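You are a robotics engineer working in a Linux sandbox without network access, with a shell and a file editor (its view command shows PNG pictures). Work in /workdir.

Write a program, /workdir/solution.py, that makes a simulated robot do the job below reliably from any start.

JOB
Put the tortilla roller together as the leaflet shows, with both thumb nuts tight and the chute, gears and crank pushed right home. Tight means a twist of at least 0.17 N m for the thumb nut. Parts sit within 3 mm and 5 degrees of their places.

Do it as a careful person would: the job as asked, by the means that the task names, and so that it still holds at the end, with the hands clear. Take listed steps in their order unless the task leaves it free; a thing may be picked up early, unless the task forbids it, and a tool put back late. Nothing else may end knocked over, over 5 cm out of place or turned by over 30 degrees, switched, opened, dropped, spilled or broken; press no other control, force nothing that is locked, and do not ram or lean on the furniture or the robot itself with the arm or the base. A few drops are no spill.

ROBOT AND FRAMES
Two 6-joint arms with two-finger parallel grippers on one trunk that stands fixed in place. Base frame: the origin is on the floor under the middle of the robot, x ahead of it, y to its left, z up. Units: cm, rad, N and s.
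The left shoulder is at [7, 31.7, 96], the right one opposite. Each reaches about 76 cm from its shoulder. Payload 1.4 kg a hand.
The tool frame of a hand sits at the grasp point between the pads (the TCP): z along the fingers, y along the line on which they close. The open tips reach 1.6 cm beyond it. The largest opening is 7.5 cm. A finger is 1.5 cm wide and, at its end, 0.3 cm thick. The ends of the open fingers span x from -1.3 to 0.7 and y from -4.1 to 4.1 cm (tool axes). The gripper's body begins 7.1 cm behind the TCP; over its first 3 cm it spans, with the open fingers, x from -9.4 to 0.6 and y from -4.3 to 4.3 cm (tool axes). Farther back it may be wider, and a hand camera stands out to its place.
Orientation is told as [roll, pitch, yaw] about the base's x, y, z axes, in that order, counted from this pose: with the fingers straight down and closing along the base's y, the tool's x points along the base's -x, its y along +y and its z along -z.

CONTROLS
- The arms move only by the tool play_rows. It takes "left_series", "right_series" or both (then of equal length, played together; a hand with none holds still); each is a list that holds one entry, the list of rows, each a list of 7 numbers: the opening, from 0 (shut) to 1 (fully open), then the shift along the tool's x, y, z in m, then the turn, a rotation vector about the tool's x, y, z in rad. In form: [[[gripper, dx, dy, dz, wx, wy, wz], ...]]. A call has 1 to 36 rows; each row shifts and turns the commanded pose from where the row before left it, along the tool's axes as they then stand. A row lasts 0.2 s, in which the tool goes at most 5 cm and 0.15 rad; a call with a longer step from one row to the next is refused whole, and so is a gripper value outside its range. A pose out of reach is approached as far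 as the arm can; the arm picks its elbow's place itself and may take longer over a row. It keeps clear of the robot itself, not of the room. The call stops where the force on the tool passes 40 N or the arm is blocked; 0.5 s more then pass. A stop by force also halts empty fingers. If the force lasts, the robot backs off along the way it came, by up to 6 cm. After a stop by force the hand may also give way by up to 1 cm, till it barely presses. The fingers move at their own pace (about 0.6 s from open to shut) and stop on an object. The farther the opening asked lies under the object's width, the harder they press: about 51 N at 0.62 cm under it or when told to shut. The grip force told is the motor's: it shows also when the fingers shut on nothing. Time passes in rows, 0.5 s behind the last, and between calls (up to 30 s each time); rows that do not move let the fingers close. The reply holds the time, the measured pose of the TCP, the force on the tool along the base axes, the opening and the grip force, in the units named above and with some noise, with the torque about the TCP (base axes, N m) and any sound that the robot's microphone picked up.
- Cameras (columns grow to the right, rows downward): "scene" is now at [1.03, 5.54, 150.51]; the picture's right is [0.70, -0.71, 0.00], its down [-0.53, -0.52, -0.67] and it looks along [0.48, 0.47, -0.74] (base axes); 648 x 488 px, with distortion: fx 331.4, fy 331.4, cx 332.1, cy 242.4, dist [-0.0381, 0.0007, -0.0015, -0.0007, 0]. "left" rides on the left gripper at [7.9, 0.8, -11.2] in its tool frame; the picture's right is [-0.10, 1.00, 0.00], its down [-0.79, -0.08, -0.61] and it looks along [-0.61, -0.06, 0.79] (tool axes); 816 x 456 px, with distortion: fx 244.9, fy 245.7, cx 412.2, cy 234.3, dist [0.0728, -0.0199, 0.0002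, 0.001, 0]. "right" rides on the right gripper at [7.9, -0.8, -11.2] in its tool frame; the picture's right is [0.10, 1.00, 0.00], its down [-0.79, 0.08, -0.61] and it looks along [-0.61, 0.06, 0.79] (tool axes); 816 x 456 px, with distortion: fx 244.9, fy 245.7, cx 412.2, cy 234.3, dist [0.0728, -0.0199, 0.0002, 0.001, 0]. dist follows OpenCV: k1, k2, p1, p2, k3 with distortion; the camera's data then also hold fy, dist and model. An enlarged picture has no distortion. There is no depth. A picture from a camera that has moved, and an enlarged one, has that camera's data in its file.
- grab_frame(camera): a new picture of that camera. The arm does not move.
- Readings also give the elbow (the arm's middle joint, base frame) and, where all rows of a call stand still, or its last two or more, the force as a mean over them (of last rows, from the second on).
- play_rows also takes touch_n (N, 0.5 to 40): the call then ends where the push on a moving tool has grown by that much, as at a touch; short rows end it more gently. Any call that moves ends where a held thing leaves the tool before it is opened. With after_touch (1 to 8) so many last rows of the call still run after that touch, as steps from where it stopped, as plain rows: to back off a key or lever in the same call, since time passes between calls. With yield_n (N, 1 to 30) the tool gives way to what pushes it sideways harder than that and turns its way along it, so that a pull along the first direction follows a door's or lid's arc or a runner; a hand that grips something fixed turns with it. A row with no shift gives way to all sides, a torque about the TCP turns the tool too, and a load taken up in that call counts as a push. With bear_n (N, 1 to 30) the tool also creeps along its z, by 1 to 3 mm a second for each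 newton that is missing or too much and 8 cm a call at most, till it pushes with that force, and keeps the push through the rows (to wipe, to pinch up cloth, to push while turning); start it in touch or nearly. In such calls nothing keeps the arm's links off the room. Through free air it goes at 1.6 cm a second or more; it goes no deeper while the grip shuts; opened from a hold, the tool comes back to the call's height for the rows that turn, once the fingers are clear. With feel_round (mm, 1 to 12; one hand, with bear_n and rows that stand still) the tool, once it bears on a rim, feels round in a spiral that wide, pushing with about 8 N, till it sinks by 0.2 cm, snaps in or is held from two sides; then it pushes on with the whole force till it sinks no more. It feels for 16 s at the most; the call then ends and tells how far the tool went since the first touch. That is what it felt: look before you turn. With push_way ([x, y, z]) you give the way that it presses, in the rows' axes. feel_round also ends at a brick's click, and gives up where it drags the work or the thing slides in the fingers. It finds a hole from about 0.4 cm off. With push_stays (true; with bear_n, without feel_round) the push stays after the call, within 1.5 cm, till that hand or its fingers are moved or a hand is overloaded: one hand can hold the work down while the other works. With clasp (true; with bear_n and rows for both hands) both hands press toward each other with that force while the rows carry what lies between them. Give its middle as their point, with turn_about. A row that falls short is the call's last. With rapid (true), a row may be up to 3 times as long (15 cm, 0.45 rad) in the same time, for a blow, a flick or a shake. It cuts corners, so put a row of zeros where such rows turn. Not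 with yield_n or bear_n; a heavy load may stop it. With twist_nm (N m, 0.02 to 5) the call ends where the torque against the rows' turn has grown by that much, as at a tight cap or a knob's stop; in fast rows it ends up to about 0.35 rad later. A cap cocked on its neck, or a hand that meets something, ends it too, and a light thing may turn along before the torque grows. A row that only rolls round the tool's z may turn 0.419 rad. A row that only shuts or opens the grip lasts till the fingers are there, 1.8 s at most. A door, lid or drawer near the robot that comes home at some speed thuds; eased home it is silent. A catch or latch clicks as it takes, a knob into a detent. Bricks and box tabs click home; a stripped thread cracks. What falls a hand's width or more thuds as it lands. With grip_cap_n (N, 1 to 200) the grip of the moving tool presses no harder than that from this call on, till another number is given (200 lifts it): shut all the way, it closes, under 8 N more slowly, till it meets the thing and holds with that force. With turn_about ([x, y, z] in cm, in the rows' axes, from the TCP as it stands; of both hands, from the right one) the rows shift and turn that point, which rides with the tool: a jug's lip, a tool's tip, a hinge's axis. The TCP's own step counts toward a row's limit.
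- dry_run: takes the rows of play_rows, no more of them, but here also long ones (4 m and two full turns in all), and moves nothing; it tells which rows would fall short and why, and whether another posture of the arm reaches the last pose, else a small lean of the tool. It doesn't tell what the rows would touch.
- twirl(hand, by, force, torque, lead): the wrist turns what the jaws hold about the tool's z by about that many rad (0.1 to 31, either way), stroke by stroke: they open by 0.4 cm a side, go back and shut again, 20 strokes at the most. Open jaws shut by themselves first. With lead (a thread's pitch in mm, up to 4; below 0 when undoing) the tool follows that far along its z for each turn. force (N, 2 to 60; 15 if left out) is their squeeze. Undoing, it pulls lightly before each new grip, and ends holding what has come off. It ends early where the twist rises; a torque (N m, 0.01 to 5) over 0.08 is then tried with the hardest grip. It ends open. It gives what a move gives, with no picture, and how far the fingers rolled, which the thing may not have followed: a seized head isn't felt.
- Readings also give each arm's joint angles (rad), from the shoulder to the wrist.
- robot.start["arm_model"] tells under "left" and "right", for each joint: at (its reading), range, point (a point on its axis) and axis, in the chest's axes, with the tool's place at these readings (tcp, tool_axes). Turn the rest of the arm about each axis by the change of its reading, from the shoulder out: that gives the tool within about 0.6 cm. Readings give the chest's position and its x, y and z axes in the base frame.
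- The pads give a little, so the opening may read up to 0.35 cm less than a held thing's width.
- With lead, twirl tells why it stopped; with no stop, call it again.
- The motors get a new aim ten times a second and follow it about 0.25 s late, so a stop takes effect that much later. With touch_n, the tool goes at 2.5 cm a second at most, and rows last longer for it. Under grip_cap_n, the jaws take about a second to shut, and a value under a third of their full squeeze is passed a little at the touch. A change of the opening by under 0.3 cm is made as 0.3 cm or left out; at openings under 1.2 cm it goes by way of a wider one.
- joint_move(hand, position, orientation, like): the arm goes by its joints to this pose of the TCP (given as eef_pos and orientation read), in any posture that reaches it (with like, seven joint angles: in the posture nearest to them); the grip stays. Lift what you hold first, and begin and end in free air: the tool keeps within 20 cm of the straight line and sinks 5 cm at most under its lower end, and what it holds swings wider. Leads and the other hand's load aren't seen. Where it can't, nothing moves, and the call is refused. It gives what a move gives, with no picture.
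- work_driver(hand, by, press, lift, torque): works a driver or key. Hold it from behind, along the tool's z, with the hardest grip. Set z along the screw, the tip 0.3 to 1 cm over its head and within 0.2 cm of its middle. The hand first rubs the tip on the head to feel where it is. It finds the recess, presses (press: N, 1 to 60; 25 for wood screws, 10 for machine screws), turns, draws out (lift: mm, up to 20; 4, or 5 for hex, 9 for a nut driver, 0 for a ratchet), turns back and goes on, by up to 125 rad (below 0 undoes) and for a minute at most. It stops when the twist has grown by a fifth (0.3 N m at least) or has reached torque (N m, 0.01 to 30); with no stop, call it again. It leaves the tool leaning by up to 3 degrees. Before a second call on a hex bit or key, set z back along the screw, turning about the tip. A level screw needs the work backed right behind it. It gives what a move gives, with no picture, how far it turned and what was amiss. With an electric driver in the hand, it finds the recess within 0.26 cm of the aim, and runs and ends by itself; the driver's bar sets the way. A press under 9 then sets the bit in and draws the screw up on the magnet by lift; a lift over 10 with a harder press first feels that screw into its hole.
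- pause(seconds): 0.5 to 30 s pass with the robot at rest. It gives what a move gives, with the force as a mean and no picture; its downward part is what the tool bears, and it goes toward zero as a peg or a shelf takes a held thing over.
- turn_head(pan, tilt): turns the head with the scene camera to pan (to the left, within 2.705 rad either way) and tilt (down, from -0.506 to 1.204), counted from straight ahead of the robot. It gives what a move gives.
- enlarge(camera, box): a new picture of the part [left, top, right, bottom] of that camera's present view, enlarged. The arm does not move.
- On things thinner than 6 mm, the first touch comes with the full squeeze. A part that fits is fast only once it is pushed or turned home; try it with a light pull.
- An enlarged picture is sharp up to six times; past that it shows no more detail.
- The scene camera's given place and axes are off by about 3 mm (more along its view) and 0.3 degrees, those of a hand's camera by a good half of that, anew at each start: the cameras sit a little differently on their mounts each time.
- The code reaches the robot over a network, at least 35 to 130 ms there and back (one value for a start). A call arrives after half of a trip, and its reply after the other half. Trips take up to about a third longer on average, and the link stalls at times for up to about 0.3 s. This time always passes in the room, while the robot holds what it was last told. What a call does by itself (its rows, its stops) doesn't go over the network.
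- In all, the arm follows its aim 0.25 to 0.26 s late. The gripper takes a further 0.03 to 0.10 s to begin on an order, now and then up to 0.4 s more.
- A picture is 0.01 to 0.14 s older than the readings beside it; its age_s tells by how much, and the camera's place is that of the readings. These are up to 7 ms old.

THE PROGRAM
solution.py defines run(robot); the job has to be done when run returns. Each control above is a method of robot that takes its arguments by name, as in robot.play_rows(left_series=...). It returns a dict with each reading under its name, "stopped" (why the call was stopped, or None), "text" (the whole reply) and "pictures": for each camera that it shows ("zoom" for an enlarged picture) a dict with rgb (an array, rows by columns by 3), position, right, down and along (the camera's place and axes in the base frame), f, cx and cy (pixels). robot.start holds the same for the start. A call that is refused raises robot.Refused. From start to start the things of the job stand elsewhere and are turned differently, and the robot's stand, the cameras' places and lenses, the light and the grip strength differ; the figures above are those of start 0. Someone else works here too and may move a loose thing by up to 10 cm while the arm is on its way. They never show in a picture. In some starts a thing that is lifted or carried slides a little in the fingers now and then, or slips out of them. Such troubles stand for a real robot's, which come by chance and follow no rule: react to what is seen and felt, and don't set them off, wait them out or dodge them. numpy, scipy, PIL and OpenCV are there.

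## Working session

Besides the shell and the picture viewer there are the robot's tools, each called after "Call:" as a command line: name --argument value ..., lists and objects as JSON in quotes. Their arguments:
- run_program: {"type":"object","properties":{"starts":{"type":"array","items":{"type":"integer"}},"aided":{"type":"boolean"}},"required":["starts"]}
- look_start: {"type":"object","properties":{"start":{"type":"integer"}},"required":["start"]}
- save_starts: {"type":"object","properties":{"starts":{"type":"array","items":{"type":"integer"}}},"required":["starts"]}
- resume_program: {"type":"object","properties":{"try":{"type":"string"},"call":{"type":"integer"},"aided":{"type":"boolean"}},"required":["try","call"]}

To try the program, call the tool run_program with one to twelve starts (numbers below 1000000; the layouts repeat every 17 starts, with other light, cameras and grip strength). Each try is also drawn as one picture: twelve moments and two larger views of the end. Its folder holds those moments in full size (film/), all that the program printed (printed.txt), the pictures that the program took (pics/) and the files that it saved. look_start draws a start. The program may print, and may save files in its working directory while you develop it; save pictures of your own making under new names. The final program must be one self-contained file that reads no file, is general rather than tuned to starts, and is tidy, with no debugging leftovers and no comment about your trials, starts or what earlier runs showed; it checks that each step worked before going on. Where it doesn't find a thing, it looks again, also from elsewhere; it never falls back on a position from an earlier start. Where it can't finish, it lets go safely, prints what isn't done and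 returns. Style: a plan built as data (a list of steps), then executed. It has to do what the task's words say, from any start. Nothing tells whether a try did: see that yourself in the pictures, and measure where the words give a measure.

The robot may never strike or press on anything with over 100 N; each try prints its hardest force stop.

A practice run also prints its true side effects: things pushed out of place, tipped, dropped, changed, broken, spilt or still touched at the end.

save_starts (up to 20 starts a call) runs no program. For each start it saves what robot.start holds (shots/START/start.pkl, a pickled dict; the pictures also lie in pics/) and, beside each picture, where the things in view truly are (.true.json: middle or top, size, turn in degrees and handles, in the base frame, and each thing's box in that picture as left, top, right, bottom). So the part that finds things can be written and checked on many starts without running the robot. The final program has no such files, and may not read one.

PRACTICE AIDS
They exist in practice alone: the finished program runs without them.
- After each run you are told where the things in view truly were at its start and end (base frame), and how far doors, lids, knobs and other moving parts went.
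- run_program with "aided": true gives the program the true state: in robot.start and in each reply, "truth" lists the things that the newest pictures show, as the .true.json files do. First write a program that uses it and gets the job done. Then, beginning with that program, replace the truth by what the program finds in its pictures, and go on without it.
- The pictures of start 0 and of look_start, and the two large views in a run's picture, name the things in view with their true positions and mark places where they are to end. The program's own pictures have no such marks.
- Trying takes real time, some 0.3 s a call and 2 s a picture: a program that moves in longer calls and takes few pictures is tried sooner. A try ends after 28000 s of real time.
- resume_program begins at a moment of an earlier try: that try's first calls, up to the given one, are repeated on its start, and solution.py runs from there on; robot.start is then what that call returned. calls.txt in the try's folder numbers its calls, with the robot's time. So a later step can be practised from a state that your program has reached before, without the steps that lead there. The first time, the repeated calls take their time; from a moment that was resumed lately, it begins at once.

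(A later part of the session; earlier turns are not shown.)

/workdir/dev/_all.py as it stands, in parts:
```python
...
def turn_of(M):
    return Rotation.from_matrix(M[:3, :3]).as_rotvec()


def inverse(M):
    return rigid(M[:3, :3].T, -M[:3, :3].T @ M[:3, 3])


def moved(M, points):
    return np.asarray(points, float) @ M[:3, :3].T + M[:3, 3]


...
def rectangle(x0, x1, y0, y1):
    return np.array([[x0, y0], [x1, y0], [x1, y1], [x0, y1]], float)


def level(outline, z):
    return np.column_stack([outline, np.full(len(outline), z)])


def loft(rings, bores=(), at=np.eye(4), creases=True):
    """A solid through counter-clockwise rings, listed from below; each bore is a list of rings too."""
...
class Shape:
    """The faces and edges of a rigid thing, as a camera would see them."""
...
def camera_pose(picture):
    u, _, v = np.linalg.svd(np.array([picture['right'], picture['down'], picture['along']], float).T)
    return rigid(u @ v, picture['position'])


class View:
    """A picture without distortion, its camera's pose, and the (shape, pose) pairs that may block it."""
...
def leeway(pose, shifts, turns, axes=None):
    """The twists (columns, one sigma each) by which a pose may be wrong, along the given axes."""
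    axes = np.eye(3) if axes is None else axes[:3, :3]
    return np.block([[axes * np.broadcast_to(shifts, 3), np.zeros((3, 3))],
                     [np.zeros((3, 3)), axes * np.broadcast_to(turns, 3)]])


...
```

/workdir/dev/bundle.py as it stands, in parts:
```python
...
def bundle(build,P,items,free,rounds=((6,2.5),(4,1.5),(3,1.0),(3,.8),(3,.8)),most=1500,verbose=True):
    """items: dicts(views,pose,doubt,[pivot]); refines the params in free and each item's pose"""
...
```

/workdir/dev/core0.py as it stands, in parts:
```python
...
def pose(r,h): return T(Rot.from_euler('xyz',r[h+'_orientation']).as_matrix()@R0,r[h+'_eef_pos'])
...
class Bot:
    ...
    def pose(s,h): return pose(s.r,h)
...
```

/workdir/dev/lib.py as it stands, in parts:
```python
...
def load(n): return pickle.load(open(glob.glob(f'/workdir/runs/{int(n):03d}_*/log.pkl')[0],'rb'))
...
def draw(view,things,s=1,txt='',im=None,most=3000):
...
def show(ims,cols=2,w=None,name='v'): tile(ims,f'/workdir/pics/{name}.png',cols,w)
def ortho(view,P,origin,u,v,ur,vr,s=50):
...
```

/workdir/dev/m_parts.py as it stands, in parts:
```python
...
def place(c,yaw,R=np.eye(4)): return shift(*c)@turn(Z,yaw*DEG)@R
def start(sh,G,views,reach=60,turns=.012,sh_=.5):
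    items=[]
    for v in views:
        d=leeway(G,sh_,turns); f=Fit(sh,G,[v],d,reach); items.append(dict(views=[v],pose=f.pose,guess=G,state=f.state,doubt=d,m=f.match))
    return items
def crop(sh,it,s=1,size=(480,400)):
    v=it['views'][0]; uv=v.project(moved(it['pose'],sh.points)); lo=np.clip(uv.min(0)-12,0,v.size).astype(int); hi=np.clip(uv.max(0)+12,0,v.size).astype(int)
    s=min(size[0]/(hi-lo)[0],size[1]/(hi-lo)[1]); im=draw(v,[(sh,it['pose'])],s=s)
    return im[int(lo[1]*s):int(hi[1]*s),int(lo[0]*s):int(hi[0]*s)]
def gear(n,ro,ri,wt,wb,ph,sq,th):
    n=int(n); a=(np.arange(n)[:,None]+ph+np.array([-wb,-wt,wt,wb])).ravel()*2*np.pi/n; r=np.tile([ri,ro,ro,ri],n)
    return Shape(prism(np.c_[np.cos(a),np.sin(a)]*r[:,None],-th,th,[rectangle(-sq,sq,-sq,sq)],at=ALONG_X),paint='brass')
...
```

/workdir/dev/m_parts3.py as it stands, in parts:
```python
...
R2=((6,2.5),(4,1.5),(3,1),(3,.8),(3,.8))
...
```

View /workdir/pics/v.png

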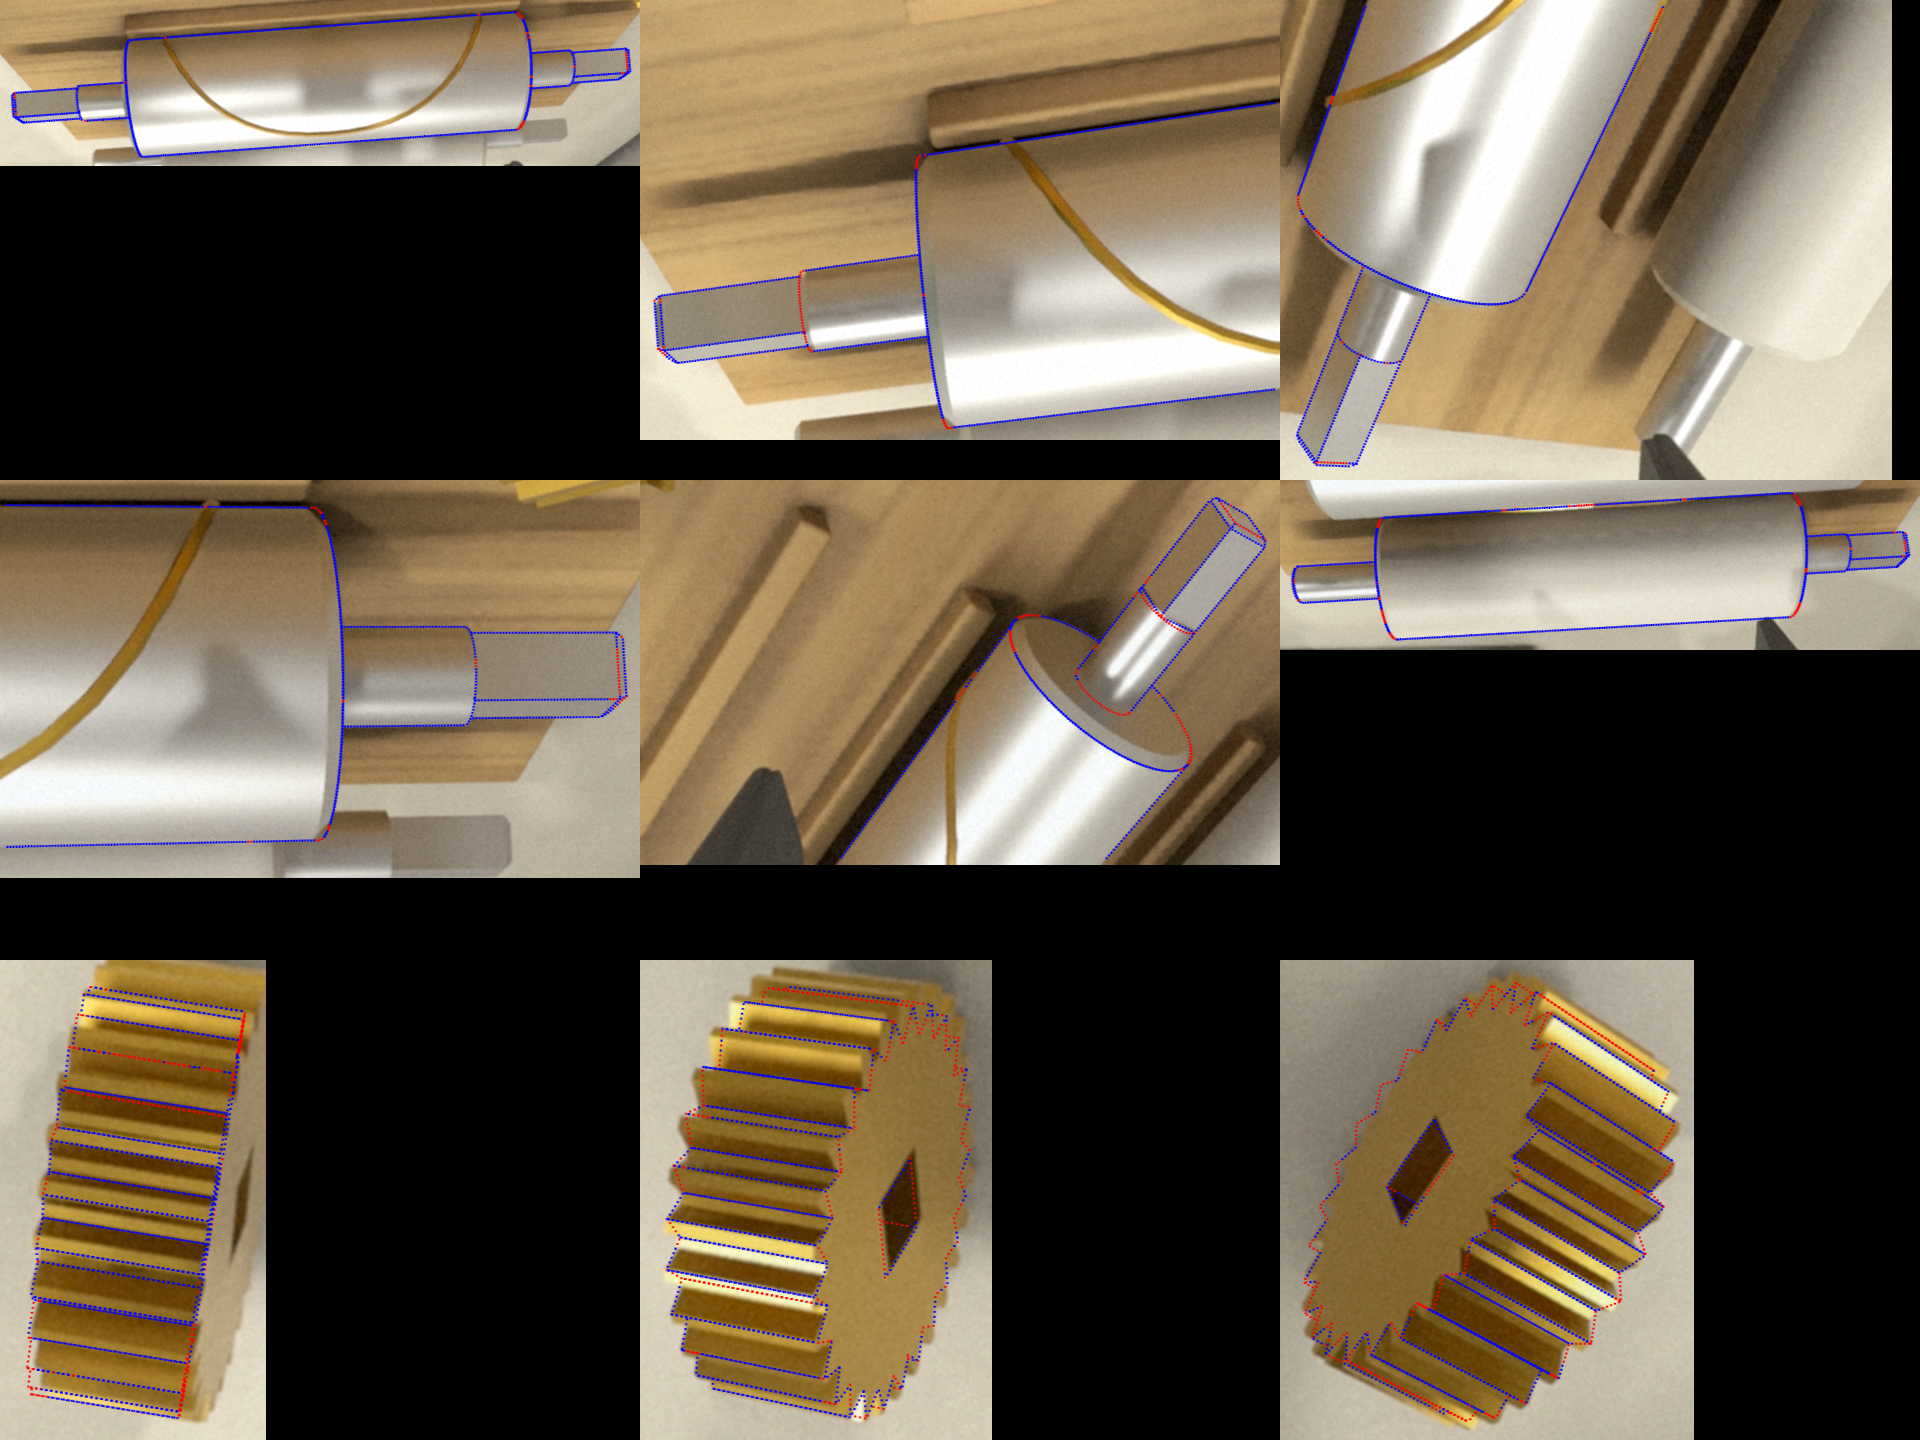

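```bash
cd /workdir/dev; python - <<'E'
from m_parts3 import *
G=place((36.5,26.2,76),-37)
ims=[]
for i in (2,3,4):
    v=hv(i); c=moved(inverse(G),v.pose[:3,3]); print(c); ims.append(ortho(v,G,(.8*np.sign(c[0]),0,0),Y,Z,(-2.8,2.8),(-2.8,2.8),110))
show(ims,3)
E
```

```text
[ -7.612 -13.1    14.564]
[-14.829 -12.65   10.627]
[-8.001  4.81  17.734]
```

View /workdir/pics/v.png

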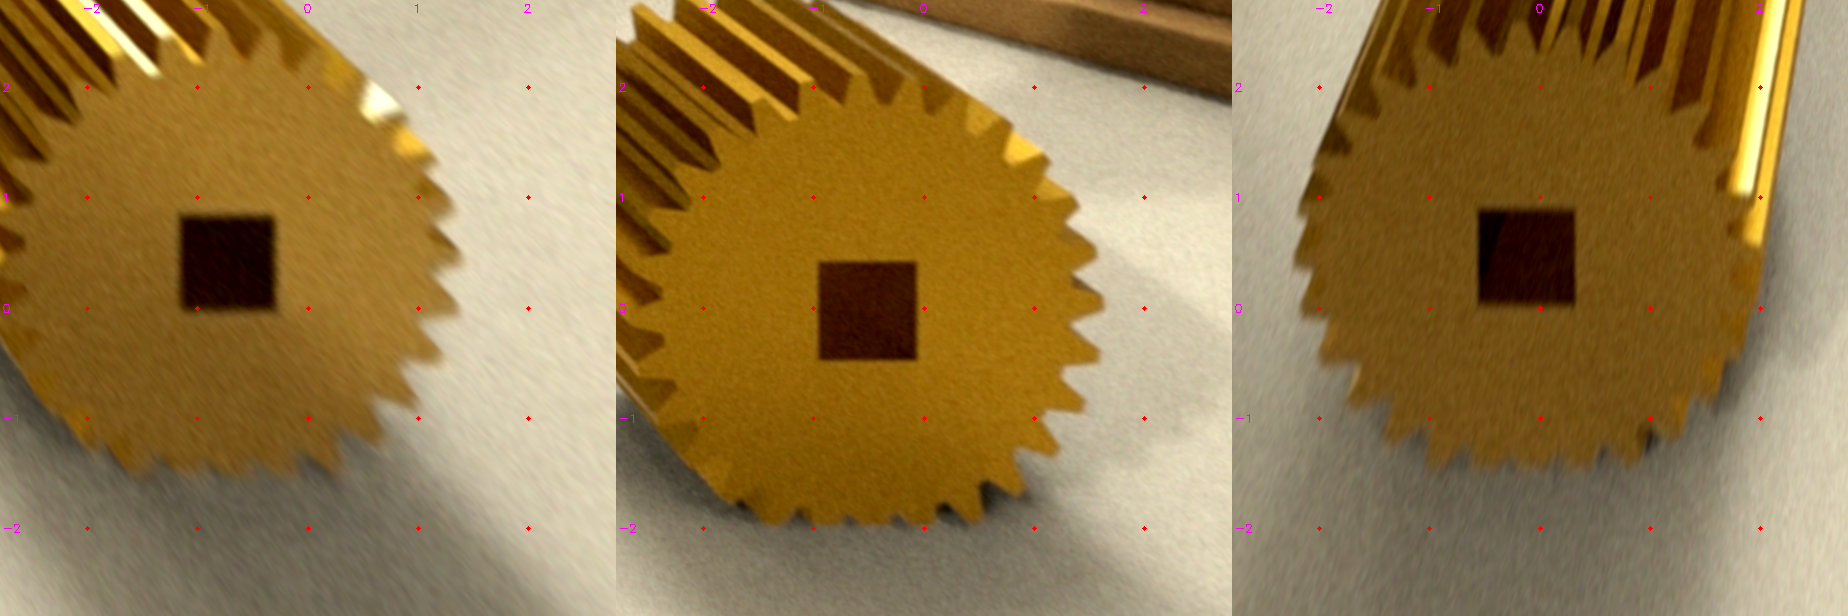

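```bash
cd /workdir/dev; cat > m_fing.py <<'E'
from m_parts3 import *
def finger(k,o,xa,tz,tx,t0,z1,x1,t1,g1,z2,x2,t2,g2):
    st=[(z2,x2,t2,g2),(z1,x1,t1,g1),(tz,tx,t0,0)]
    return loft([level(rectangle(x,xa,*sorted((k*(o+g),k*(o+g+t)))),z) for z,x,t,g in st])
if __name__=='__main__':
    ims=[]
    G=place((36.5,26.2,76),-37); P=dict(n=28,ro=2.24,ri=1.92,wt=.1,wb=.35,ph=.16,sq=.455,th=.8)
    it=start(gear(**P),G,[hv(i) for i in range(6)],turns=.005); P=bundle(gear,P,it,['ri','ph','sq','ro'],rounds=R2);P=bundle(gear,P,it,['ri','wt','wb','ph','sq','ro'],rounds=R2[-2:]); ims+=[crop(gear(**P),it[i],size=(640,480)) for i in(1,2,4)]
    L=load(7); st=pickle.load(open('/workdir/shots/1/start.pkl','rb'))
    import core0
    mount=inverse(core0.pose(st,'right'))@camera_pose(st['pictures']['right']); print(mount)
    Q=dict(xa=.62,tz=1.5,tx=-.5,t0=.27,z1=-2,x1=-3.4,t1=.75,g1=.08,z2=-6.3,x2=-7.5,t2=2.5,g2=.25)
    for i in (6,8,9):
        o=L[i]['r']['right_opening']/2; print(o); v=View(L[i]['pic'],mount); v.rgb=(255*(v.rgb/255.)**.6).astype(np.uint8)
        ims.append(cv2.resize(draw(v,[(Shape(finger(1,o,**Q),finger(-1,o,**Q)),np.eye(4))]),(640,355)))
    show(ims,3)
E
python m_fing.py
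```

```text
ri=1.936~0.003, ph=0.143~0.009, sq=0.459~0.003, ro=2.230~0.003
match [0.75 0.7  0.76 0.74 0.77 0.76]
ri=1.947~0.003, wt=0.140~0.001, wb=0.369~0.002, ph=0.141~0.009, sq=0.462~0.003, ro=2.240~0.003
match [0.8  0.74 0.81 0.78 0.8  0.8 ]
[[  0.096  -0.788  -0.608   7.8  ]
 [  0.995   0.075   0.06   -0.87 ]
 [ -0.001  -0.611   0.792 -11.069]
 [  0.      0.      0.      1.   ]]
3.755
1.145
0.0
```

View /workdir/pics/v.png

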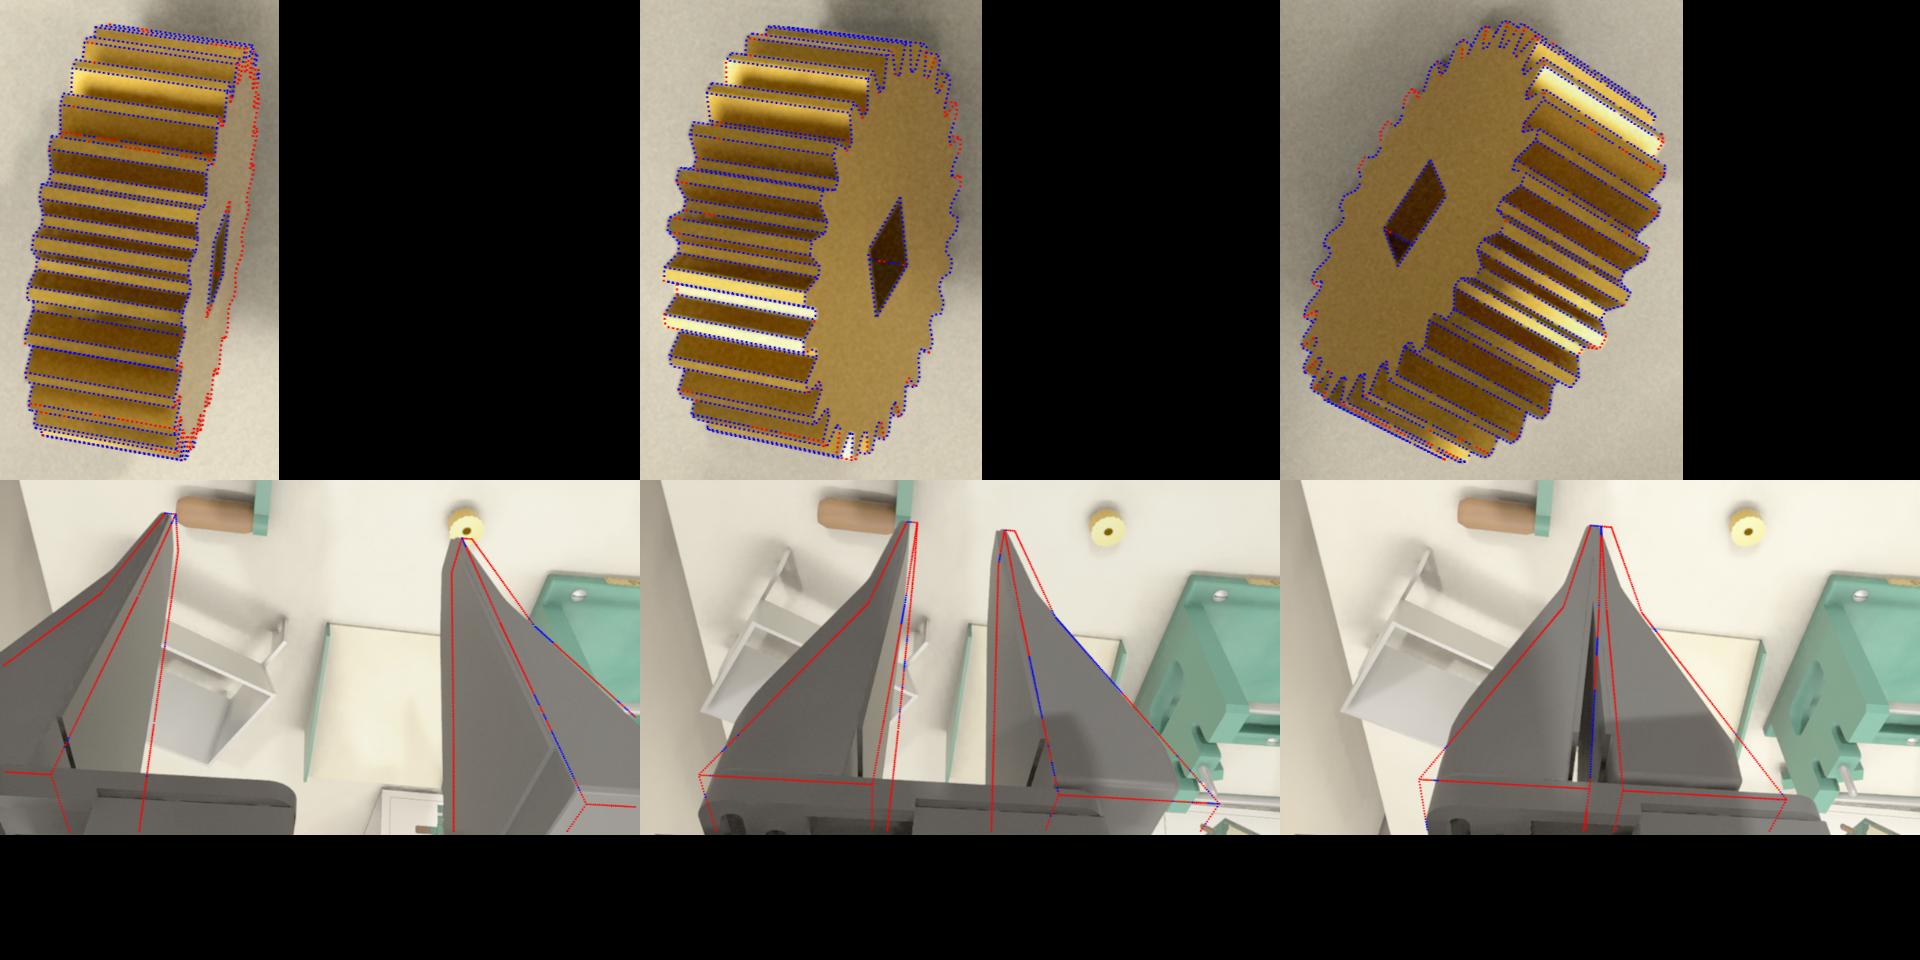

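```bash
cd /workdir/dev; cat > m_fing2.py <<'E'
from m_parts3 import *
import core0
def fingers(o,xa,tz,tx,t0,z1,x1,t1,g1,z2,x2,t2,g2,xa1,xa2):
    st=[(z2,x2,t2,g2,xa2),(z1,x1,t1,g1,xa1),(tz,tx,t0,0,xa)]
    return Shape(*[loft([level(rectangle(x,a,*sorted((k*(o+g),k*(o+g+t)))),z) for z,x,t,g,a in st]) for k in(-1,1)])
Q=dict(o=3.75,xa=.62,tz=1.5,tx=-.5,t0=.27,z1=-1.8,x1=-3.4,t1=.75,g1=.08,z2=-5,x2=-6.2,t2=2.1,g2=.2,xa1=.62,xa2=.62)
M={h:[] for h in core0.SIDE}; its=[]
for k in range(17):
    st=pickle.load(open(f'/workdir/shots/{k}/start.pkl','rb'))
    for h in M:
        m=inverse(core0.pose(st,h))@camera_pose(st['pictures'][h]); M[h].append(np.r_[m[:3,3],turn_of(m)])
        v=View(st['pictures'][h],m); d=leeway(np.eye(4),.12,.002); f=Fit(fingers(**Q),np.eye(4),[v],d,8,m[:3,3]); its.append(dict(views=[v],pose=f.pose,guess=np.eye(4),state=f.state,doubt=d,pivot=m[:3,3]))
for h in M: print(h,np.mean(M[h],0),np.std(M[h],0))
Q=bundle(fingers,Q,its,['xa','tz','z1','t1','g1','t2','g2','x1','x2','xa2'],rounds=R2,most=400)
S=np.array([i['doubt']@i['state'] for i in its]); print(S[::2].mean(0),S[1::2].mean(0),S.std(0))
L=load(7); st=pickle.load(open('/workdir/shots/1/start.pkl','rb')); ims=[]
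mount=inverse(core0.pose(st,'right'))@camera_pose(st['pictures']['right'])
for i in (6,7,8,9):
    sh=fingers(**{**Q,'o':L[i]['r']['right_opening']/2}); v=View(L[i]['pic'],mount); d=leeway(np.eye(4),.12,.002); f=Fit(sh,np.eye(4),[v],d,20,mount[:3,3]); print(d@f.state,f.match); v.rgb=(255*(v.rgb/255.)**.6).astype(np.uint8)
    ims.append(draw(v,[(sh,f.pose)]))
print(S[3])
show(ims,2)
E
python m_fing2.py
```

```text
left [  7.926   0.775 -11.198  -0.496  -0.548   1.602] [0.037 0.038 0.024 0.001 0.001 0.001]
right [  7.856  -0.776 -11.076  -0.534  -0.484   1.416] [0.067 0.067 0.026 0.001 0.001 0.001]
xa=0.610~0.013, tz=1.557~0.016, z1=-1.088~0.026, t1=0.673~0.008, g1=0.107~0.006, t2=2.108~0.005, g2=0.393~0.008, x1=-3.048~0.023, x2=-6.311~0.027, xa2=0.536~0.015
match [0.52 0.54 0.54 0.5  0.51 0.52 0.53 0.55 0.5  0.53 0.56 0.52 0.43 0.53 0.55 0.51 0.57 0.53 0.59 0.54 0.51 0.53 0.41 0.54 0.5  0.56 0.59 0.56 0.59 0.56 0.52 0.55 0.53
 0.59]
[ 0.028 -0.039 -0.048 -0.001  0.001 -0.   ] [-0.099 -0.01   0.036  0.002  0.001  0.001] [0.175 0.124 0.185 0.002 0.002 0.001]
[-0.228 -0.194  0.25  -0.     0.002 -0.   ] 0.6246069730382113
[-0.255 -0.187  0.23   0.     0.004 -0.   ] 0.561778673535721
[-0.317 -0.176  0.28   0.001  0.005  0.   ] 0.5346118832988804
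[-0.157 -0.228 -0.217 -0.001 -0.001 -0.003] 0.3863242983635345
[-0.235 -0.161  0.278  0.003  0.004  0.002]
```

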